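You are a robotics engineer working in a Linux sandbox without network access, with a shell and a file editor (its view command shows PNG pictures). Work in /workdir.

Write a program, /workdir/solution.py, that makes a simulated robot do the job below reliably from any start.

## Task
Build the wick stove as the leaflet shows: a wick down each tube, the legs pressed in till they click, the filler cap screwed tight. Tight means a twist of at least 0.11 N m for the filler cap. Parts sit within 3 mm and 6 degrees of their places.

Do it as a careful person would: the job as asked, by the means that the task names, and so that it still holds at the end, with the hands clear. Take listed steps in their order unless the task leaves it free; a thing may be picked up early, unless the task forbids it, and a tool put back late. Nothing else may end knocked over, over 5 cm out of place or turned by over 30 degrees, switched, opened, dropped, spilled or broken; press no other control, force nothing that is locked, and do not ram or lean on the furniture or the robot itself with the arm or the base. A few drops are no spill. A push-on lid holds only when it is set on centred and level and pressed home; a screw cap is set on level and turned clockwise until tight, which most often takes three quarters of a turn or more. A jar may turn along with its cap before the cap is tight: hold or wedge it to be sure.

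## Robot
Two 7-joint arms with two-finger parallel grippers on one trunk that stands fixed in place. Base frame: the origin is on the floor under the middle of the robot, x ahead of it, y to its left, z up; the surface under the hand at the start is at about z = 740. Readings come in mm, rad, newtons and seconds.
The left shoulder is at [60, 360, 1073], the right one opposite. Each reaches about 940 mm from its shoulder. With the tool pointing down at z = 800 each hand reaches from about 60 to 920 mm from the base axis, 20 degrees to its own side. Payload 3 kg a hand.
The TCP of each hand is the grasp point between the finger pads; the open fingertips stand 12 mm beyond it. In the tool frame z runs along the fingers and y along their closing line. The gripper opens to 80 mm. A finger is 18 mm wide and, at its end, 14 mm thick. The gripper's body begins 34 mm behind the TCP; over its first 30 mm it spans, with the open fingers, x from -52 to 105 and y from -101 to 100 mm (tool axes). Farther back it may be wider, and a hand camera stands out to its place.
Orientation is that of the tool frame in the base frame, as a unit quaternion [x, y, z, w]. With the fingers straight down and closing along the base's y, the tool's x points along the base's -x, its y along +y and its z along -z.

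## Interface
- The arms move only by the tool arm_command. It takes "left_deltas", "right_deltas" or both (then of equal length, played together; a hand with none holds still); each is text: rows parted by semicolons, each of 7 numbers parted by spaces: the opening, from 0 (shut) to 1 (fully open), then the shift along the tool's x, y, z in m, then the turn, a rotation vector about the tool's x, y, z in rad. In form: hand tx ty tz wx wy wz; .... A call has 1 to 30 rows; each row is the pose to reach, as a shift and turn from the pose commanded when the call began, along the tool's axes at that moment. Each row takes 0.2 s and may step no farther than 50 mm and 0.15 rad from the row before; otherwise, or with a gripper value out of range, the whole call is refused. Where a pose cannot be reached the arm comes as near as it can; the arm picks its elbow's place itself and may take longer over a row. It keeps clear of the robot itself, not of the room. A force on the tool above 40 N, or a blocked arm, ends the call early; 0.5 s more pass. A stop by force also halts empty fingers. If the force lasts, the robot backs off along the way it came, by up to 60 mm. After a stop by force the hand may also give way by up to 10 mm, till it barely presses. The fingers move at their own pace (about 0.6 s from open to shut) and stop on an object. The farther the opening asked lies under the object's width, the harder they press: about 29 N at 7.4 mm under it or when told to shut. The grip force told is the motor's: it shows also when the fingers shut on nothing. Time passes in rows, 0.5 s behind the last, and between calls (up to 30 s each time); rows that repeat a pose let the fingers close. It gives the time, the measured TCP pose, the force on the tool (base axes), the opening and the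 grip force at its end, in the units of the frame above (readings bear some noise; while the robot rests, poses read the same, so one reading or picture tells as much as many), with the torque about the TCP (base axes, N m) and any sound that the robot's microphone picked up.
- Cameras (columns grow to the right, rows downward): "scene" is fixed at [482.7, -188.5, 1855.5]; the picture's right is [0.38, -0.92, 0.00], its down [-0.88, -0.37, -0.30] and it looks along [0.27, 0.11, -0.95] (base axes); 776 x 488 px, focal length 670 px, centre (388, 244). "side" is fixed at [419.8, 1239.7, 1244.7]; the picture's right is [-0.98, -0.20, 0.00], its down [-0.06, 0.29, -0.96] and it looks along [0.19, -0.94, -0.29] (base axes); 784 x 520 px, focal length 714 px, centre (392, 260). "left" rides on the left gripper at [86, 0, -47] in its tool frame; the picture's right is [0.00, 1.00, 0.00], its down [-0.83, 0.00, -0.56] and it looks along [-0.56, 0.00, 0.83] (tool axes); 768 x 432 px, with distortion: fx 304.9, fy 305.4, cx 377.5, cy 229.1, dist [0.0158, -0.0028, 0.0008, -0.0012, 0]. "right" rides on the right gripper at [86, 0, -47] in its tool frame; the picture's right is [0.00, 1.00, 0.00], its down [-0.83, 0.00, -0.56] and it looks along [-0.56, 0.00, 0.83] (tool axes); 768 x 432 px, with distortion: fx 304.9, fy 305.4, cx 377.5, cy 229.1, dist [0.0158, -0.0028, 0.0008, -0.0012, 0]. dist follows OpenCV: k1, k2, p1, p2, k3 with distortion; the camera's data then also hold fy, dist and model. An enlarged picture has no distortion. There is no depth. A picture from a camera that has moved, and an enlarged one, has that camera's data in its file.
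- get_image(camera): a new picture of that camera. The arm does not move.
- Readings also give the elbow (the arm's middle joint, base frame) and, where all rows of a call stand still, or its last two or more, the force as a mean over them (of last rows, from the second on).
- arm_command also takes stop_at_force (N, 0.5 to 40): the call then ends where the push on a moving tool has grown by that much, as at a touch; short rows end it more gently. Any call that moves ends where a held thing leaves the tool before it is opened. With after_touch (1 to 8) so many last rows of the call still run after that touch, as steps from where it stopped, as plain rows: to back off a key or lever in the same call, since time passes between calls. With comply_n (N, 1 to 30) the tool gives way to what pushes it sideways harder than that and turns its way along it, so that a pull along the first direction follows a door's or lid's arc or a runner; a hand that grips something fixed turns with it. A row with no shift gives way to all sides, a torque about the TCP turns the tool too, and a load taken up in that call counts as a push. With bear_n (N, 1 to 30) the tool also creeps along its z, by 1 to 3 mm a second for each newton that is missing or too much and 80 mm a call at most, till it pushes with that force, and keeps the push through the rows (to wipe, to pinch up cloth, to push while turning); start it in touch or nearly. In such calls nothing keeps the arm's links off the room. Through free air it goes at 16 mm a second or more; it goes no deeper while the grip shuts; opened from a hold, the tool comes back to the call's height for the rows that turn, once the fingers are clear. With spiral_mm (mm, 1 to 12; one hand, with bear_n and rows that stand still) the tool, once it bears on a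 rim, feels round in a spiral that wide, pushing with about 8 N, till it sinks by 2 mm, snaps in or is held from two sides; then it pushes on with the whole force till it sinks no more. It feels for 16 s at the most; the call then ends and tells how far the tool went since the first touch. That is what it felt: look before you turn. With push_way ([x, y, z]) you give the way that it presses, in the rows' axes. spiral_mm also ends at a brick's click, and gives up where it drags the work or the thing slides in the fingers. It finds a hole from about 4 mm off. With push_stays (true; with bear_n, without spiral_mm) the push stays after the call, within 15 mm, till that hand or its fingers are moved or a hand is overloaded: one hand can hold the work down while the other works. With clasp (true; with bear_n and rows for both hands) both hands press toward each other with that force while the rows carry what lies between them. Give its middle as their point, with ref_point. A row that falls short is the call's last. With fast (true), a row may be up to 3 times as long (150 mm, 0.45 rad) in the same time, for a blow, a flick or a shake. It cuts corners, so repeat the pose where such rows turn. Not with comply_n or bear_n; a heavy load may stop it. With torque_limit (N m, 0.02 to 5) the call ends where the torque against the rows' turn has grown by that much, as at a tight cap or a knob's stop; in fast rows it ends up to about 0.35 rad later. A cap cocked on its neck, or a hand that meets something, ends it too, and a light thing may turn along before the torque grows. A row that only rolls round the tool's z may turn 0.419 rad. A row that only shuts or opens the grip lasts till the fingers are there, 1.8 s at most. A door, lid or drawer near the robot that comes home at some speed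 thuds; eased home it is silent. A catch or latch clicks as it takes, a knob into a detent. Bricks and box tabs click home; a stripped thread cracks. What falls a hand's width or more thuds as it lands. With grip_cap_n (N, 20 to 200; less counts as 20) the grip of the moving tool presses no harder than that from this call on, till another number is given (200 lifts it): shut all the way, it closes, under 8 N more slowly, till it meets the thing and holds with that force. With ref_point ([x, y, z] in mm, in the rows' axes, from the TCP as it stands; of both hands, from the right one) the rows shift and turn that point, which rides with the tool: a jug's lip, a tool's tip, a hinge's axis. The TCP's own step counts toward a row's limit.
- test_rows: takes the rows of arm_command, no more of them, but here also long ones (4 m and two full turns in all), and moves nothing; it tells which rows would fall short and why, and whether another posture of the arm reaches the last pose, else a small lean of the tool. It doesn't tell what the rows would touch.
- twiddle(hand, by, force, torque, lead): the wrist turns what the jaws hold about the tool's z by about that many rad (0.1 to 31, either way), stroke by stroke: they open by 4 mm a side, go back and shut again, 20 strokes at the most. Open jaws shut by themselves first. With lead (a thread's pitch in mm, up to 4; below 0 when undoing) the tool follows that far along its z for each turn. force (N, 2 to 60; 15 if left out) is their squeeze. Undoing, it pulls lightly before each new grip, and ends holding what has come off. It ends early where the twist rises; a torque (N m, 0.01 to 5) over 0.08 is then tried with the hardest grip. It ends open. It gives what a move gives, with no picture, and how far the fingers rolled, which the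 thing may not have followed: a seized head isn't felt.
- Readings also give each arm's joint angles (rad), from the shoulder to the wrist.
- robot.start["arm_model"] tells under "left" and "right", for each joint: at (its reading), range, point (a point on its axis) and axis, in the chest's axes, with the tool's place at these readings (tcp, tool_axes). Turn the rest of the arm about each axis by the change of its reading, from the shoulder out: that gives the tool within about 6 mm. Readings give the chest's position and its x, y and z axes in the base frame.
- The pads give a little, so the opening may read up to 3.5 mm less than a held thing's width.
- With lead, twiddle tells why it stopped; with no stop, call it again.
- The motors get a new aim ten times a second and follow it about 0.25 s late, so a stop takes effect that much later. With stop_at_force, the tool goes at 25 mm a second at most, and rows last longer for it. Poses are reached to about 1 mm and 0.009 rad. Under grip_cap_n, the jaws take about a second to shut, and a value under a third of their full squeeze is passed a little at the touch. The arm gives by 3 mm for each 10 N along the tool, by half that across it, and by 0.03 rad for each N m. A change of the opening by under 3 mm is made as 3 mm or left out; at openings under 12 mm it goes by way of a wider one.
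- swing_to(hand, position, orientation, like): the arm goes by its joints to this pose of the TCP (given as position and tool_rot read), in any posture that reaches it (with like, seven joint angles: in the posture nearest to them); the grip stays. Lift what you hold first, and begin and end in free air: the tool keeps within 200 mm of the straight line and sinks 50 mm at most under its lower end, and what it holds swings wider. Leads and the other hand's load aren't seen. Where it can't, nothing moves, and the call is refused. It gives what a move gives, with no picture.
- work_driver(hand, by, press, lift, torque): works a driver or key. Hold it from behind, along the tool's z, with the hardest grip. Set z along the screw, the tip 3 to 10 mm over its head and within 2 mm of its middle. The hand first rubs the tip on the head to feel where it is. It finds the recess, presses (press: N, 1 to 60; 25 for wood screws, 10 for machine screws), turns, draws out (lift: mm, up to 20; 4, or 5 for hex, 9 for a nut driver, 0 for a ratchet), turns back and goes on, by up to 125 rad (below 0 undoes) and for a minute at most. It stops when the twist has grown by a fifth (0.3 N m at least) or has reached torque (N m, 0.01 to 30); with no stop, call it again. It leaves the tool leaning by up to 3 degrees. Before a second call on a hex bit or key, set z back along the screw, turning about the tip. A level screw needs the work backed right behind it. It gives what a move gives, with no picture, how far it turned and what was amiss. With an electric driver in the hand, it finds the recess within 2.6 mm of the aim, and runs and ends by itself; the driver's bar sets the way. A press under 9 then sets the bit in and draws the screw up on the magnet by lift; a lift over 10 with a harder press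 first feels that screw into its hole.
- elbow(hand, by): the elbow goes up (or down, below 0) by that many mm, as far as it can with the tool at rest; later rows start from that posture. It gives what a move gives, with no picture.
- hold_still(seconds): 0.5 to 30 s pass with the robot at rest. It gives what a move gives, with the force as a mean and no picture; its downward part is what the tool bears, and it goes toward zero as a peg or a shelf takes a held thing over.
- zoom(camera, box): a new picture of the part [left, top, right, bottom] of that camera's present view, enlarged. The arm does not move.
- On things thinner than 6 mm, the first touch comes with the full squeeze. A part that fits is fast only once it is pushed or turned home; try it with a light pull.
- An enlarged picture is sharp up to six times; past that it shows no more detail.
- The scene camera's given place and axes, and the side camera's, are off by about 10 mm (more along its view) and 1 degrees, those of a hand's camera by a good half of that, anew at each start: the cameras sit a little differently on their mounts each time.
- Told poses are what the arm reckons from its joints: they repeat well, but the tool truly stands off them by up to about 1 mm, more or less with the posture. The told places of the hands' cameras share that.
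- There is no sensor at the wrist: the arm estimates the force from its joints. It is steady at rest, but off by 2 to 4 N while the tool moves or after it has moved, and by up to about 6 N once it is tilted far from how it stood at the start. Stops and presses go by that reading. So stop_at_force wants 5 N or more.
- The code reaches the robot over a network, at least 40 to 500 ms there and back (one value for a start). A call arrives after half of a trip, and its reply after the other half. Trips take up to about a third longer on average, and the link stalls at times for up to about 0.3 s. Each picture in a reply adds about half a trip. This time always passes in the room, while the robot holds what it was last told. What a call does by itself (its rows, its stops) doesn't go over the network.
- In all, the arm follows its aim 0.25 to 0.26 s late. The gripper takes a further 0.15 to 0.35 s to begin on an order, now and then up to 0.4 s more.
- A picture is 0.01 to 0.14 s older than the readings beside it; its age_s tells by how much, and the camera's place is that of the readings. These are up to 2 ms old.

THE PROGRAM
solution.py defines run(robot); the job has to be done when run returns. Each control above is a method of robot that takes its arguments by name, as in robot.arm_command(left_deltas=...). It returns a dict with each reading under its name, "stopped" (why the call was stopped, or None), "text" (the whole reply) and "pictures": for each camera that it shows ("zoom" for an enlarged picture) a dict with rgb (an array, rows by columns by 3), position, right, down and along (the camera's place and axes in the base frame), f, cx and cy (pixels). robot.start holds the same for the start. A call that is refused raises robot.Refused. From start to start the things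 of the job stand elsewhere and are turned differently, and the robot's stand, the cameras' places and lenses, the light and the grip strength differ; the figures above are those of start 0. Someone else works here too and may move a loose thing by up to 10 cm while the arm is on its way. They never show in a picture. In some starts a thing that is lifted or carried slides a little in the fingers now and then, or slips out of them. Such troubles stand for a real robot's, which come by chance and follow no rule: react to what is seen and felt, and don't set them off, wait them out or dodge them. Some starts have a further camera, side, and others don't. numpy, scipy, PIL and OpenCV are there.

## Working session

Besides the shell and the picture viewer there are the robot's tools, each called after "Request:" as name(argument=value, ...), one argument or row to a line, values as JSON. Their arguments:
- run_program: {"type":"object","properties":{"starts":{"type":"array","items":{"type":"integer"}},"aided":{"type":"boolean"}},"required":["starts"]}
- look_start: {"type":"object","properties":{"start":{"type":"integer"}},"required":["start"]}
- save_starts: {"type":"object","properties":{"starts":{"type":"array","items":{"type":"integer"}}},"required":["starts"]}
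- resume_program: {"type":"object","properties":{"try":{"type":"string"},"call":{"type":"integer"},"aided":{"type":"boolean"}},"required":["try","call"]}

Start 0 reads:
t: 0.0
left_position: [516.4, 160.0, 1039.8]
left_tool_rot: [0.001, 1.0, 0.0, 0.0]
left_ft_force: [0.0, 0.0, 0.0]
left_moment: [0.0, 0.0, 0.0]
left_width: 79.9
left_grasp_force: 0.0
left_joint angles: [0.326, -0.11, 0.086, 2.283, 0.01, 0.969, 0.403]
left_elbow: [102.0, 338.1, 1396.0]
right_position: [534.1, -243.7, 1030.0]
right_tool_rot: [0.0, 1.0, 0.0, 0.0]
right_ft_force: [0.0, 0.0, 0.0]
right_moment: [0.0, 0.0, 0.0]
right_width: 79.9
right_grasp_force: 0.0
right_joint angles: [0.138, -0.129, 0.101, 2.33, 0.016, 0.939, 0.229]
right_elbow: [98.9, -346.0, 1396.9]
chest position: [0.1, 0.1, 1073.0]
chest axes: [[1.0, 0.0, 0.0], [0.0, 1.0, 0.0], [0.0, 0.0, 1.0]]
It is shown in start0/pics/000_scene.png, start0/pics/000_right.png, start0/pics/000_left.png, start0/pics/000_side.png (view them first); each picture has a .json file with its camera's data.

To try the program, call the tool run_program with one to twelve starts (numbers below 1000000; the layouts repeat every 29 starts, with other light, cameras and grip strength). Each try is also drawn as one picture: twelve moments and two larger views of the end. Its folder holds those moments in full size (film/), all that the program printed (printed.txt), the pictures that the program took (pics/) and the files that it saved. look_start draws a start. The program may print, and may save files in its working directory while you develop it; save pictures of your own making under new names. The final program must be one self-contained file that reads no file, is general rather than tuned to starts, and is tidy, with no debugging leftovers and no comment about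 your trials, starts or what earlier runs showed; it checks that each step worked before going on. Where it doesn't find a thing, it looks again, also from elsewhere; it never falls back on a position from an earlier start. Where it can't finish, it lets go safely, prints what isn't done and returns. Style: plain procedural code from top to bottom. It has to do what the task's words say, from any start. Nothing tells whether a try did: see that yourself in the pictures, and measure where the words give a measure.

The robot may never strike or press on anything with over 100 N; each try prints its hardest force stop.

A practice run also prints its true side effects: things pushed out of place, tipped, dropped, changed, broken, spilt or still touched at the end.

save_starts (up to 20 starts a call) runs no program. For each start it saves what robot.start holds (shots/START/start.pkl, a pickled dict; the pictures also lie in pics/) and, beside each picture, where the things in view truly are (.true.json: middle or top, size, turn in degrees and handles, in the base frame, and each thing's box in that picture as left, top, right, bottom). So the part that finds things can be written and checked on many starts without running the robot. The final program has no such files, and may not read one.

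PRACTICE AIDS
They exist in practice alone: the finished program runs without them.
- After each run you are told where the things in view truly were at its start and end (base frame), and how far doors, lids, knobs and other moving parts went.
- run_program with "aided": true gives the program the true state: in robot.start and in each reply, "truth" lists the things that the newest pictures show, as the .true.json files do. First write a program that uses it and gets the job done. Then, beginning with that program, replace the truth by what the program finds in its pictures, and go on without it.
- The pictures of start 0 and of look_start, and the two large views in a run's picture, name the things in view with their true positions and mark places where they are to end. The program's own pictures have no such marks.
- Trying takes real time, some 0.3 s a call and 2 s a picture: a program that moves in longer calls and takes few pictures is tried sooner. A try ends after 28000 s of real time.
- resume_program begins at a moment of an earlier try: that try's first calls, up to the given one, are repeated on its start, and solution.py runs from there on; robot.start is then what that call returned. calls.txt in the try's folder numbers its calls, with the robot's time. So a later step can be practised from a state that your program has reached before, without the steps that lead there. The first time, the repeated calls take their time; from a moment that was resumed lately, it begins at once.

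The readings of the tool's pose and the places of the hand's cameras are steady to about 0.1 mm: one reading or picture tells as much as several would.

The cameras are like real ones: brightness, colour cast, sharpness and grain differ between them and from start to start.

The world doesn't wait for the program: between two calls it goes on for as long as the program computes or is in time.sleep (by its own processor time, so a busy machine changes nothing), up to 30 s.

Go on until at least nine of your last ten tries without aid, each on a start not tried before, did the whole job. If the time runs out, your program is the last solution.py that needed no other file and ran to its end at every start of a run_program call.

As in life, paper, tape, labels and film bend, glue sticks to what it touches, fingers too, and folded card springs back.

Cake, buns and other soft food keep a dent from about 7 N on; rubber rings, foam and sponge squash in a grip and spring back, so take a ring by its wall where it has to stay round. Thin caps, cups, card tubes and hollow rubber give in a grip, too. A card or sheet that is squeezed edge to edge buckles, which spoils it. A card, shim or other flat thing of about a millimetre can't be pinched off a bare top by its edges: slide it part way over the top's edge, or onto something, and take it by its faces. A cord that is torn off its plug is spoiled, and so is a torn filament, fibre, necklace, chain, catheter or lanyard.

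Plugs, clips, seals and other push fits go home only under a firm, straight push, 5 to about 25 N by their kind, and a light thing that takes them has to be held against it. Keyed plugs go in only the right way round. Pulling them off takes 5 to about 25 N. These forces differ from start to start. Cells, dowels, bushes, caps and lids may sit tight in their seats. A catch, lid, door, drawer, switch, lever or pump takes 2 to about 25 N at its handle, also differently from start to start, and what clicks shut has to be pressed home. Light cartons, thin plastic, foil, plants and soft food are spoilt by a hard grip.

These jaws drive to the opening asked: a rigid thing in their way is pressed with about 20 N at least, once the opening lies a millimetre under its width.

```bash
cd /workdir; ls -laR . | head -50; for f in start0/pics/*.json; do echo $f; cat $f; echo; done; nproc; free -g; python3 -V
```

```text
.:
total 16
drwxr-xr-x  4 agent agent 4096 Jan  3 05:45 .
drwxr-xr-x 22 root  root  4096 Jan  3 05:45 ..
drwxr-xr-x  2 agent agent 4096 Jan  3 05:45 pics
drwxr-xr-x  3 agent agent 4096 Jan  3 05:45 start0

./pics:
total 8
drwxr-xr-x 2 agent agent 4096 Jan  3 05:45 .
drwxr-xr-x 4 agent agent 4096 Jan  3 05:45 ..

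./start0:
total 12
drwxr-xr-x 3 agent agent 4096 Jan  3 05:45 .
drwxr-xr-x 4 agent agent 4096 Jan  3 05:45 ..
drwxr-xr-x 2 agent agent 4096 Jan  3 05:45 pics

./start0/pics:
total 1852
drwxr-xr-x 2 agent agent   4096 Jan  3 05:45 .
drwxr-xr-x 3 agent agent   4096 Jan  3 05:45 ..
-rw-r--r-- 1 agent agent    271 Jan  1  1970 000_left.json
-rw-r--r-- 1 agent agent 448417 Jan  1  1970 000_left.png
-rw-r--r-- 1 agent agent    271 Jan  1  1970 000_right.json
-rw-r--r-- 1 agent agent 411094 Jan  1  1970 000_right.png
-rw-r--r-- 1 agent agent    197 Jan  1  1970 000_scene.json
-rw-r--r-- 1 agent agent 508439 Jan  1  1970 000_scene.png
-rw-r--r-- 1 agent agent    197 Jan  1  1970 000_side.json
-rw-r--r-- 1 agent agent 494831 Jan  1  1970 000_side.png
start0/pics/000_left.json
{"position": [431.0, 159.6, 1086.5], "right": [0.001, 1.0, 0.0009], "down": [0.8272, -0.0013, 0.5618], "along": [0.5618, 0.0002, -0.8272], "f": 304.9, "cx": 377.5, "cy": 229.1, "fy": 305.4, "dist": [0.0158, -0.0028, 0.0008, -0.0012, 0], "model": "radial", "age_s": 0.046}
start0/pics/000_right.json
{"position": [447.3, -243.5, 1077.9], "right": [-0.0002, 1.0, 0.0005], "down": [0.8271, -0.0, 0.5621], "along": [0.5621, 0.0006, -0.8271], "f": 304.9, "cx": 377.5, "cy": 229.1, "fy": 305.4, "dist": [0.0158, -0.0028, 0.0008, -0.0012, 0], "model": "radial", "age_s": 0.023}
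start0/pics/000_scene.json
{"position": [482.7, -188.5, 1855.5], "right": [0.3826, -0.9239, 0.0], "down": [-0.8821, -0.3653, -0.2973], "along": [0.2747, 0.1137, -0.9548], "f": 670.4, "cx": 388.0, "cy": 244.0, "age_s": 0.034}
start0/pics/000_side.json
{"position": [419.8, 1239.7, 1244.7], "right": [-0.9796, -0.2008, 0.0], "down": [-0.0588, 0.2867, -0.9562], "along": [0.192, -0.9367, -0.2926], "f": 714.3, "cx": 392.0, "cy": 260.0, "age_s": 0.038}
2
               total        used        free      shared  buff/cache   available
Mem:               3           0           3           0           0           3
Swap:              0           0           0
Python 3.13.15
```

View /workdir/start0/pics/000_scene.png

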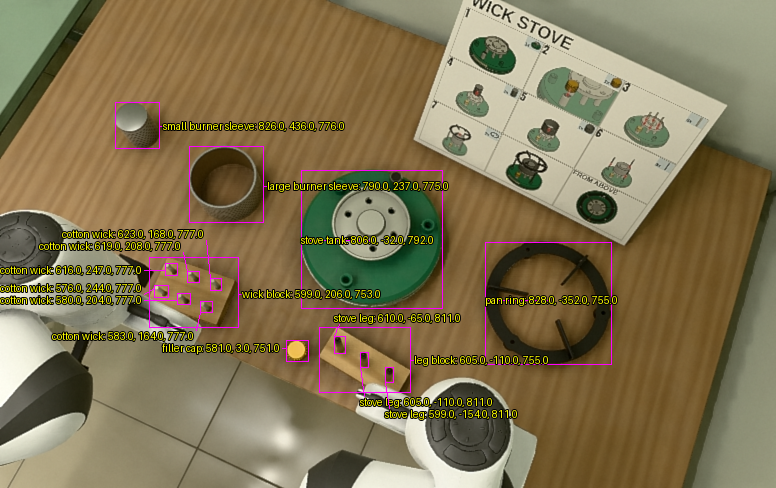

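View /workdir/start0/pics/000_right.png

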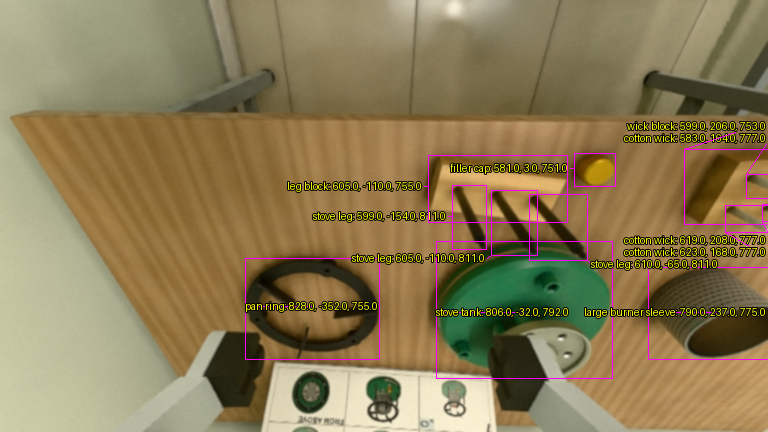

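View /workdir/start0/pics/000_left.png

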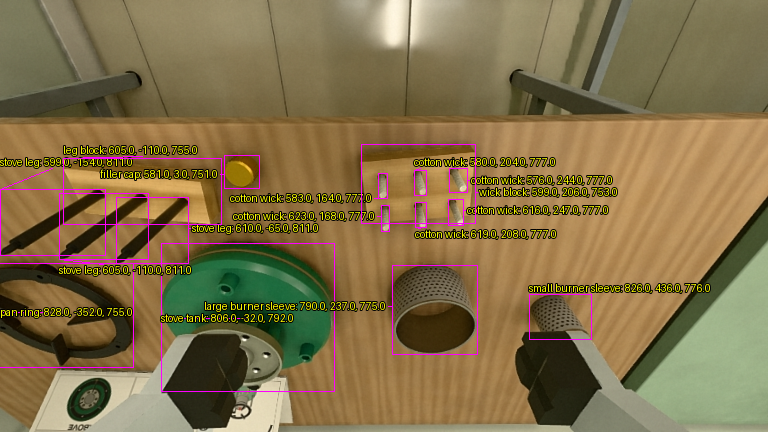

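View /workdir/start0/pics/000_side.png

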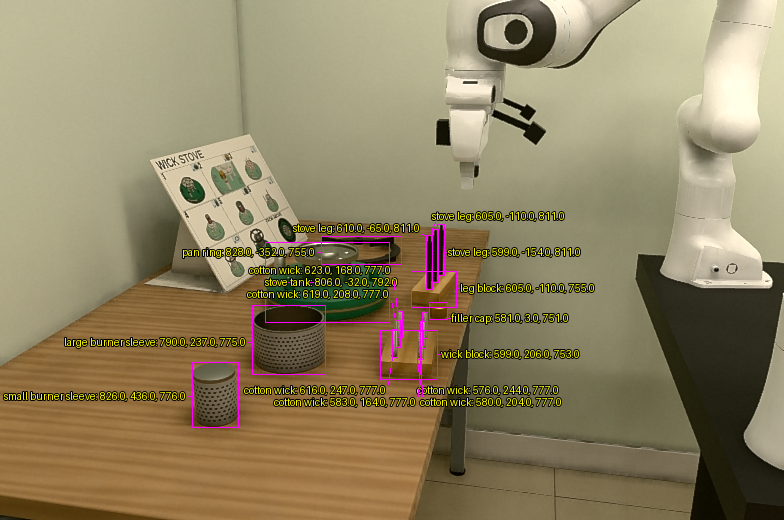

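Request:
save_starts(
  starts=[0,1,2,3,4,5,6,7,8,9,10,11,12,13,14],
)

```text
shots/0: start.pkl, pics/000_scene.true.json, pics/000_right.true.json, pics/000_left.true.json, pics/000_side.true.json
shots/1: start.pkl, pics/000_scene.true.json, pics/000_right.true.json, pics/000_left.true.json, pics/000_side.true.json
shots/2: start.pkl, pics/000_scene.true.json, pics/000_right.true.json, pics/000_left.true.json, pics/000_side.true.json
shots/3: start.pkl, pics/000_scene.true.json, pics/000_right.true.json, pics/000_left.true.json, pics/000_side.true.json
shots/4: start.pkl, pics/000_scene.true.json, pics/000_right.true.json, pics/000_left.true.json, pics/000_side.true.json
shots/5: start.pkl, pics/000_scene.true.json, pics/000_right.true.json, pics/000_left.true.json, pics/000_side.true.json
shots/6: start.pkl, pics/000_scene.true.json, pics/000_right.true.json, pics/000_left.true.json, pics/000_side.true.json
shots/7: start.pkl, pics/000_scene.true.json, pics/000_right.true.json, pics/000_left.true.json, pics/000_side.true.json
shots/8: start.pkl, pics/000_scene.true.json, pics/000_right.true.json, pics/000_left.true.json, pics/000_side.true.json
shots/9: start.pkl, pics/000_scene.true.json, pics/000_right.true.json, pics/000_left.true.json, pics/000_side.true.json
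shots/10: start.pkl, pics/000_scene.true.json, pics/000_right.true.json, pics/000_left.true.json, pics/000_side.true.json
shots/11: start.pkl, pics/000_scene.true.json, pics/000_right.true.json, pics/000_left.true.json, pics/000_side.true.json
shots/12: start.pkl, pics/000_scene.true.json, pics/000_right.true.json, pics/000_left.true.json, pics/000_side.true.json
shots/13: start.pkl, pics/000_scene.true.json, pics/000_right.true.json, pics/000_left.true.json, pics/000_side.true.json
shots/14: start.pkl, pics/000_scene.true.json, pics/000_right.true.json, pics/000_left.true.json, pics/000_side.true.json
```

```bash
cd /workdir; cat > solution.py <<'E'
def run(robot):
    print({k:v for k,v in robot.start.items() if k!='pictures'})
    for box in ([410,0,730,250],[450,0,580,90],[520,40,650,130],[600,75,730,165],[430,55,560,145],[490,90,620,180],[570,130,700,220],[410,100,540,190],[480,130,610,220],[540,160,670,250],[290,160,460,310],[470,230,630,370]):
        r=robot.zoom(camera='scene',box=box)
        print(r['text'])
E
```

```text
(no output)
```

Request:
run_program(
  starts=[0],
  aided=true,
)

```text
start 0: the program ran to its end; ended at 3 s after 12 calls; force stops 0; side effects: none; picture: runs/002_start0/film.png
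truly, at the start (base frame, mm): stove tank middle [806.0, -32.0, 792.0], turned 89.0 degrees; cotton wick middle [576.0, 244.0, 777.0], turned -85.0 degrees; cotton wick middle [616.0, 247.0, 777.0], turned -85.0 degrees; cotton wick middle [580.0, 204.0, 777.0], turned -85.0 degrees; cotton wick middle [619.0, 208.0, 777.0], turned -85.0 degrees; cotton wick middle [583.0, 164.0, 777.0], turned -85.0 degrees; cotton wick middle [623.0, 168.0, 777.0], turned -85.0 degrees; small burner sleeve middle [826.0, 436.0, 776.0], turned 176.0 degrees; large burner sleeve middle [790.0, 237.0, 775.0], turned 21.0 degrees; pan ring middle [828.0, -352.0, 755.0], turned -169.0 degrees; filler cap middle [581.0, 3.0, 751.0], turned 15.0 degrees; stove leg middle [610.0, -65.0, 811.0], turned -97.0 degrees; stove leg middle [605.0, -110.0, 811.0], turned -97.0 degrees; stove leg middle [599.0, -154.0, 811.0], turned -97.0 degrees; wick block middle [599.0, 206.0, 753.0], turned -85.0 degrees; leg block middle [605.0, -110.0, 755.0], turned -97.0 degrees
truly, at the end (base frame, mm): stove tank middle [806.0, -32.0, 792.0], turned 89.0 degrees; cotton wick middle [576.0, 244.0, 777.0], turned -85.0 degrees; cotton wick middle [616.0, 247.0, 777.0], turned -85.0 degrees; cotton wick middle [580.0, 204.0, 777.0], turned -85.0 degrees; cotton wick middle [619.0, 208.0, 777.0], turned -85.0 degrees; cotton wick middle [583.0, 164.0, 777.0], turned -85.0 degrees; cotton wick middle [623.0, 168.0, 777.0], turned -85.0 degrees; small burner sleeve middle [826.0, 436.0, 776.0], turned 176.0 degrees; large burner sleeve middle [790.0, 237.0, 775.0], turned 21.0 degrees; pan ring middle [828.0, -352.0, 755.0], turned -169.0 degrees; filler cap middle [581.0, 3.0, 751.0], turned 15.0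 degrees; stove leg middle [610.0, -65.0, 811.0], turned -97.0 degrees; stove leg middle [605.0, -110.0, 811.0], turned -97.0 degrees; stove leg middle [599.0, -154.0, 811.0], turned -97.0 degrees; wick block middle [599.0, 206.0, 753.0], turned -85.0 degrees; leg block middle [605.0, -110.0, 755.0], turned -97.0 degrees
', 'centre': [599.0, -154.0, 811.0], 'size': [11.0, 11.0, 131.0], 'yaw': -97.0, 'tilt': 0, 'foot_top_z': [746.0, 877.0]}, {'name': 'wick block', 'centre': [599.0, 206.0, 753.0], 'size': [124.0, 80.0, 26.0], 'yaw': -85.0, 'tilt': 0, 'foot_top_z': [740.0, 766.0]}, {'name': 'leg block', 'centre': [605.0, -110.0, 755.0], 'size': [140.0, 56.0, 30.0], 'yaw': -97.0, 'tilt': 0, 'foot_top_z': [740.0, 770.0]}], 'arm_model': {'left': {'at': [0.32673, -0.11083, 0.08482, 2.28324, 0.01082, 0.96866, 0.40369], 'range': [[-2.86234, 2.86234], [-1.72788, 1.72788], [-2.86234, 2.86234], [0.10472, 3.03687], [-2.86234, 2.86234], [-0.57596, 3.12414], [-3.64774, 2.07694]], 'point': [[60.0, 360.0, 0.0], [60.0, 360.0, 0.0], [26.9, 371.2, 314.1], [102.1, 338.4, 323.1], [435.6, 194.5, 173.7], [435.6, 194.5, 173.7], [516.5, 159.9, 66.7]], 'axis': [[0.0, 0.0, -1.0], [0.3209, 0.9471, 0.0], [0.1047, -0.0355, -0.9939], [0.3995, 0.9167, 0.0094], [-0.7577, 0.3244, 0.5663], [0.3939, 0.9192, 0.0004], [-0.0003, -0.0003, 1.0]], 'slides': [False, False, False, False, False, False, False], 'tcp': [516.5, 159.9, -33.3], 'tool_axes': [[-1.0, 0.0012, -0.0003], [0.0012, 1.0, 0.0003], [0.0003, 0.0003, -1.0]]}, 'right': {'at': [0.13823, -0.12915, 0.10071, 2.33001, 0.01606, 0.93951, 0.22881], 'range': [[-2.86234, 2.86234], [-1.72788, 1.72788], [-2.86234, 2.86234], [0.10472, 3.03687], [-2.86234, 2.86234], [-0.57596, 3.12414], [-3.64774, 2.07694]], 'point': [[60.0, -360.0, 0.0], [60.0, -360.0, 0.0], [19.7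, -365.6, 313.4], [99.2, -346.2, 323.9], [448.3, -263.5, 164.1], [448.3, -263.5, 164.1], [534.1, -243.6, 57.2]], 'axis': [[0.0, 0.0, 1.0], [-0.1379, 0.9905, 0.0], [-0.1275, -0.0178, 0.9917], [-0.2359, 0.9717, -0.0129], [0.7866, 0.1831, -0.5897], [-0.2268, 0.974, 0.0], [0.0006, 0.0001, -1.0]], 'slides': [False, False, False, False, False, False, False], 'tcp': [534.1, -243.6, -42.8], 'tool_axes': [[-1.0, 0.0, -0.0006], [0.0, 1.0, 0.0001], [0.0006, 0.0001, -1.0]]}}}
1.95 times; it has an f, cx and cy of its own
5.42 times; it has an f, cx and cy of its own
5.42 times; it has an f, cx and cy of its own
5.42 times; it has an f, cx and cy of its own
5.42 times; it has an f, cx and cy of its own
5.42 times; it has an f, cx and cy of its own
5.42 times; it has an f, cx and cy of its own
5.42 times; it has an f, cx and cy of its own
5.42 times; it has an f, cx and cy of its own
5.42 times; it has an f, cx and cy of its own
3.25 times; it has an f, cx and cy of its own
3.49 times; it has an f, cx and cy of its own
```

```bash
cd /workdir; ls -R runs/002_start0; head -c 6000 runs/002_start0/printed.txt; echo; cat shots/0/pics/000_scene.true.json
```

```text
runs/002_start0:
calls.txt
film
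film.png
pics
printed.txt
solution.py

runs/002_start0/film:
00_0s.png
01_0s.png
02_0s.png
03_0s.png
04_0s.png
05_0s.png
06_3s.png
07_3s.png
08_3s.png
09_3s.png
10_3s.png
11_3s.png

runs/002_start0/pics:
000_left.json
000_left.png
000_right.json
000_right.png
000_scene.json
000_scene.png
000_side.json
000_side.png
001_zoom.json
001_zoom.png
002_zoom.json
002_zoom.png
003_zoom.json
003_zoom.png
004_zoom.json
004_zoom.png
005_zoom.json
005_zoom.png
006_zoom.json
006_zoom.png
007_zoom.json
007_zoom.png
008_zoom.json
008_zoom.png
009_zoom.json
009_zoom.png
010_zoom.json
010_zoom.png
011_zoom.json
011_zoom.png
012_zoom.json
012_zoom.png
{'stopped': None, 'text': 't: 0.0\nleft_position: [516.4, 160.0, 1039.8]\nleft_tool_rot: [0.001, 1.0, 0.0, 0.0]\nleft_ft_force: [0.0, 0.0, 0.0]\nleft_moment: [0.0, 0.0, 0.0]\nleft_width: 79.9\nleft_grasp_force: 0.0\nleft_joint angles: [0.326, -0.11, 0.086, 2.283, 0.01, 0.969, 0.403]\nleft_elbow: [102.0, 338.1, 1396.0]\nright_position: [534.1, -243.7, 1030.0]\nright_tool_rot: [0.0, 1.0, 0.0, 0.0]\nright_ft_force: [0.0, 0.0, 0.0]\nright_moment: [0.0, 0.0, 0.0]\nright_width: 79.9\nright_grasp_force: 0.0\nright_joint angles: [0.138, -0.129, 0.101, 2.33, 0.016, 0.939, 0.229]\nright_elbow: [98.9, -346.0, 1396.9]\nchest position: [0.1, 0.1, 1073.0]\nchest axes: [[1.0, 0.0, 0.0], [0.0, 1.0, 0.0], [0.0, 0.0, 1.0]]', 't': 0.0, 'left_position': [516.4, 160.0, 1039.8], 'left_tool_rot': [0.001, 1.0, 0.0, 0.0], 'left_ft_force': [0.0, 0.0, 0.0], 'left_moment': [0.0, 0.0, 0.0], 'left_width': 79.9, 'left_grasp_force': 0.0, 'left_joint angles': [0.326, -0.11, 0.086, 2.283, 0.01, 0.969, 0.403], 'left_elbow': [102.0, 338.1, 1396.0], 'right_position': [534.1, -243.7, 1030.0], 'right_tool_rot': [0.0, 1.0, 0.0, 0.0], 'right_ft_force': [0.0, 0.0, 0.0], 'right_moment':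 [0.0, 0.0, 0.0], 'right_width': 79.9, 'right_grasp_force': 0.0, 'right_joint angles': [0.138, -0.129, 0.101, 2.33, 0.016, 0.939, 0.229], 'right_elbow': [98.9, -346.0, 1396.9], 'chest position': [0.1, 0.1, 1073.0], 'chest axes': [[1.0, 0.0, 0.0], [0.0, 1.0, 0.0], [0.0, 0.0, 1.0]], 'truth': [{'name': 'stove tank', 'centre': [806.0, -32.0, 792.0], 'size': [238.0, 238.0, 104.0], 'yaw': 89.0, 'tilt': 0, 'foot_top_z': [740.0, 844.0]}, {'name': 'cotton wick', 'centre': [576.0, 244.0, 777.0], 'size': [8.0, 8.0, 63.0], 'yaw': -85.0, 'tilt': 0, 'foot_top_z': [746.0, 809.0]}, {'name': 'cotton wick', 'centre': [616.0, 247.0, 777.0], 'size': [8.0, 8.0, 63.0], 'yaw': -85.0, 'tilt': 0, 'foot_top_z': [746.0, 809.0]}, {'name': 'cotton wick', 'centre': [580.0, 204.0, 777.0], 'size': [8.0, 8.0, 63.0], 'yaw': -85.0, 'tilt': 0, 'foot_top_z': [746.0, 809.0]}, {'name': 'cotton wick', 'centre': [619.0, 208.0, 777.0], 'size': [8.0, 8.0, 63.0], 'yaw': -85.0, 'tilt': 0, 'foot_top_z': [746.0, 809.0]}, {'name': 'cotton wick', 'centre': [583.0, 164.0, 777.0], 'size': [8.0, 8.0, 63.0], 'yaw': -85.0, 'tilt': 0, 'foot_top_z': [746.0, 809.0]}, {'name': 'cotton wick', 'centre': [623.0, 168.0, 777.0], 'size': [8.0, 8.0, 63.0], 'yaw': -85.0, 'tilt': 0, 'foot_top_z': [746.0, 809.0]}, {'name': 'small burner sleeve', 'centre': [826.0, 436.0, 776.0], 'size': [56.0, 56.0, 72.0], 'yaw': 176.0, 'tilt': 0, 'foot_top_z': [740.0, 812.0]}, {'name': 'large burner sleeve', 'centre': [790.0, 237.0, 775.0], 'size': [114.0, 114.0, 70.0], 'yaw': 21.0, 'tilt': 0, 'foot_top_z': [740.0, 810.0]}, {'name': 'pan ring', 'centre': [828.0, -352.0, 755.0], 'size': [212.0, 213.0, 31.0], 'yaw': -169.0, 'tilt': 0, 'foot_top_z': [740.0, 771.0]}, {'name': 'filler cap', 'centre': [581.0, 3.0, 751.0], 'size': [32.0, 32.0, 22.0], 'yaw': 15.0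, 'tilt': 0, 'foot_top_z': [740.0, 762.0]}, {'name': 'stove leg', 'centre': [610.0, -65.0, 811.0], 'size': [11.0, 11.0, 131.0], 'yaw': -97.0, 'tilt': 0, 'foot_top_z': [746.0, 877.0]}, {'name': 'stove leg', 'centre': [605.0, -110.0, 811.0], 'size': [11.0, 11.0, 131.0], 'yaw': -97.0, 'tilt': 0, 'foot_top_z': [746.0, 877.0]}, {'name': 'stove leg', 'centre': [599.0, -154.0, 811.0], 'size': [11.0, 11.0, 131.0], 'yaw': -97.0, 'tilt': 0, 'foot_top_z': [746.0, 877.0]}, {'name': 'wick block', 'centre': [599.0, 206.0, 753.0], 'size': [124.0, 80.0, 26.0], 'yaw': -85.0, 'tilt': 0, 'foot_top_z': [740.0, 766.0]}, {'name': 'leg block', 'centre': [605.0, -110.0, 755.0], 'size': [140.0, 56.0, 30.0], 'yaw': -97.0, 'tilt': 0, 'foot_top_z': [740.0, 770.0]}], 'arm_model': {'left': {'at': [0.32673, -0.11083, 0.08482, 2.28324, 0.01082, 0.96866, 0.40369], 'range': [[-2.86234, 2.86234], [-1.72788, 1.72788], [-2.86234, 2.86234], [0.10472, 3.03687], [-2.86234, 2.86234], [-0.57596, 3.12414], [-3.64774, 2.07694]], 'point': [[60.0, 360.0, 0.0], [60.0, 360.0, 0.0], [26.9, 371.2, 314.1], [102.1, 338.4, 323.1], [435.6, 194.5, 173.7], [435.6, 194.5, 173.7], [516.5, 159.9, 66.7]], 'axis': [[0.0, 0.0, -1.0], [0.3209, 0.9471, 0.0], [0.1047, -0.0355, -0.9939], [0.3995, 0.9167, 0.0094], [-0.7577, 0.3244, 0.5663], [0.3939, 0.9192, 0.0004], [-0.0003, -0.0003, 1.0]], 'slides': [False, False, False, False, False, False, False], 'tcp': [516.5, 159.9, -33.3], 'tool_axes': [[-1.0, 0.0012, -0.0003], [0.0012, 1.0, 0.0003], [0.0003, 0.0003, -1.0]]}, 'right': {'at': [0.13823, -0.12915, 0.10071, 2.33001, 0.01606, 0.93951, 0.22881], 'range': [[-2.86234, 2.86234], [-1.72788, 1.72788], [-2.86234, 2.86234], [0.10472, 3.03687], [-2.86234, 2.86234], [-0.57596, 3.12414], [-3.64774, 2.07694]], 'point': [[60.0, -360.0, 0.0], [60.0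, -360.0, 0.0], [19.7, -365.6, 313.4], [99.2, -346.2, 323.9], [448.3, -263.5, 164.1], [448.3, -263.5, 164.1], [534.1, -243.6, 57.2]], 'axis': [[0.0, 0.0, 1.0], [-0.1379, 0.9905, 0.0], [-0.1275, -0.0178, 0.9917], [-0.2359, 0.9717, -0.0129], [0.7866, 0.1831, -0.5897], [-0.2268, 0.974, 0.0], [0.0006, 0.0001, -1.0]], 'slides': [False, False, False, False, False, False, False], 'tcp': [534.1, -243.6, -42.8], 'tool_axes': [[-1.0, 0.0, -0.0006], [0.0, 1.0, 0.0001], [0.0006, 0.0001, -1.0]]}}}
1.95 times; it has an f, cx and cy of its own
5.42 times; it has an f, cx and cy of its own
5.42 times; it has an f, cx and cy of its own
5.42 times; it has an f, cx and cy of its own
5.42 times; it has an f, cx and cy of its own
5.42 times; it has an f, cx and cy of its own
5.42 times; it has an f, cx and cy of its own
5.42 times; it has an f, cx and cy of its own
5.42 times; it has an f, cx and cy of its own
5.42 times; it has an f, cx and cy of its own
3.25 times; it has an f, cx and cy of its own
3.49 times; it has an f, cx and cy of its own

{"time_s": 0.0, "things": [{"name": "stove tank", "centre": [806.0, -32.0, 792.0], "size": [238.0, 238.0, 104.0], "yaw": 89.0, "tilt": 0, "foot_top_z": [740.0, 844.0], "box": [301, 170, 442, 308]}, {"name": "cotton wick", "centre": [576.0, 244.0, 777.0], "size": [8.0, 8.0, 63.0], "yaw": -85.0, "tilt": 0, "foot_top_z": [746.0, 809.0], "box": [154, 285, 168, 297]}, {"name": "cotton wick", "centre": [616.0, 247.0, 777.0], "size": [8.0, 8.0, 63.0], "yaw": -85.0, "tilt": 0, "foot_top_z": [746.0, 809.0], "box": [165, 263, 177, 275]}, {"name": "cotton wick", "centre": [580.0, 204.0, 777.0], "size": [8.0, 8.0, 63.0], "yaw": -85.0, "tilt": 0, "foot_top_z": [746.0, 809.0], "box": [177, 293, 190, 304]}, {"name": "cotton wick", "centre": [619.0, 208.0, 777.0],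 "size": [8.0, 8.0, 63.0], "yaw": -85.0, "tilt": 0, "foot_top_z": [746.0, 809.0], "box": [187, 271, 199, 282]}, {"name": "cotton wick", "centre": [583.0, 164.0, 777.0], "size": [8.0, 8.0, 63.0], "yaw": -85.0, "tilt": 0, "foot_top_z": [746.0, 809.0], "box": [200, 301, 212, 312]}, {"name": "cotton wick", "centre": [623.0, 168.0, 777.0], "size": [8.0, 8.0, 63.0], "yaw": -85.0, "tilt": 0, "foot_top_z": [746.0, 809.0], "box": [210, 278, 221, 290]}, {"name": "small burner sleeve", "centre": [826.0, 436.0, 776.0], "size": [56.0, 56.0, 72.0], "yaw": 176.0, "tilt": 0, "foot_top_z": [740.0, 812.0], "box": [115, 102, 159, 148]}, {"name": "large burner sleeve", "centre": [790.0, 237.0, 775.0], "size": [114.0, 114.0, 70.0], "yaw": 21.0, "tilt": 0, "foot_top_z": [740.0, 810.0], "box": [189, 146, 263, 222]}, {"name": "pan ring", "centre": [828.0, -352.0, 755.0], "size": [212.0, 213.0, 31.0], "yaw": -169.0, "tilt": 0, "foot_top_z": [740.0, 771.0], "box": [485, 242, 611, 364]}, {"name": "filler cap", "centre": [581.0, 3.0, 751.0], "size": [32.0, 32.0, 22.0], "yaw": 15.0, "tilt": 0, "foot_top_z": [740.0, 762.0], "box": [286, 340, 308, 361]}, {"name": "stove leg", "centre": [610.0, -65.0, 811.0], "size": [11.0, 11.0, 131.0], "yaw": -97.0, "tilt": 0, "foot_top_z": [746.0, 877.0], "box": [334, 336, 345, 353]}, {"name": "stove leg", "centre": [605.0, -110.0, 811.0], "size": [11.0, 11.0, 131.0], "yaw": -97.0, "tilt": 0, "foot_top_z": [746.0, 877.0], "box": [360, 352, 368, 367]}, {"name": "stove leg", "centre": [599.0, -154.0, 811.0], "size": [11.0, 11.0, 131.0], "yaw": -97.0, "tilt": 0, "foot_top_z": [746.0, 877.0], "box": [385, 367, 393, 382]}, {"name": "wick block", "centre": [599.0, 206.0, 753.0], "size": [124.0, 80.0, 26.0], "yaw": -85.0, "tilt": 0, "foot_top_z": [740.0, 766.0], "box": [149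, 257, 238, 327]}, {"name": "leg block", "centre": [605.0, -110.0, 755.0], "size": [140.0, 56.0, 30.0], "yaw": -97.0, "tilt": 0, "foot_top_z": [740.0, 770.0], "box": [319, 327, 410, 392]}]}
```

View /workdir/runs/002_start0/pics/001_zoom.png

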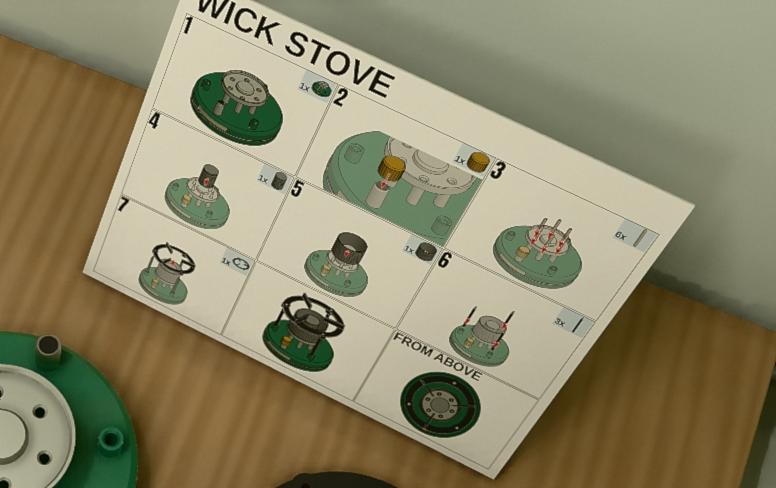

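```bash
cd /workdir; mkdir -p tools tmp; cat > tools/mont.py <<'E'
import sys
from PIL import Image
def mont(files,out,cols=2,scale=1.0):
    ims=[Image.open(f).convert('RGB') for f in files]
    ims=[i.resize((int(i.width*scale),int(i.height*scale)),Image.LANCZOS) for i in ims]
    w=max(i.width for i in ims);h=max(i.height for i in ims)
    rows=(len(ims)+cols-1)//cols
    M=Image.new('RGB',(w*cols,h*rows))
    for k,i in enumerate(ims): M.paste(i,((k%cols)*w,(k//cols)*h))
    M.save(out)
if __name__=='__main__':
    mont(sys.argv[4:],sys.argv[1],int(sys.argv[2]),float(sys.argv[3]))
E
cd runs/002_start0/pics; python3 /workdir/tools/mont.py /workdir/tmp/a.png 2 1 003_zoom.png 004_zoom.png 005_zoom.png 006_zoom.png;  python3 /workdir/tools/mont.py /workdir/tmp/b.png 2 1 007_zoom.png 008_zoom.png 009_zoom.png 010_zoom.png 011_zoom.png 012_zoom.png; cat 011_zoom.json
```

```text
{"position": [482.7, -188.5, 1855.5], "right": [0.3826, -0.9239, 0.0], "down": [-0.8821, -0.3653, -0.2973], "along": [0.2747, 0.1137, -0.9548], "f": 2181.0, "cx": 430.3, "cy": 273.3, "age_s": 0.047}
```

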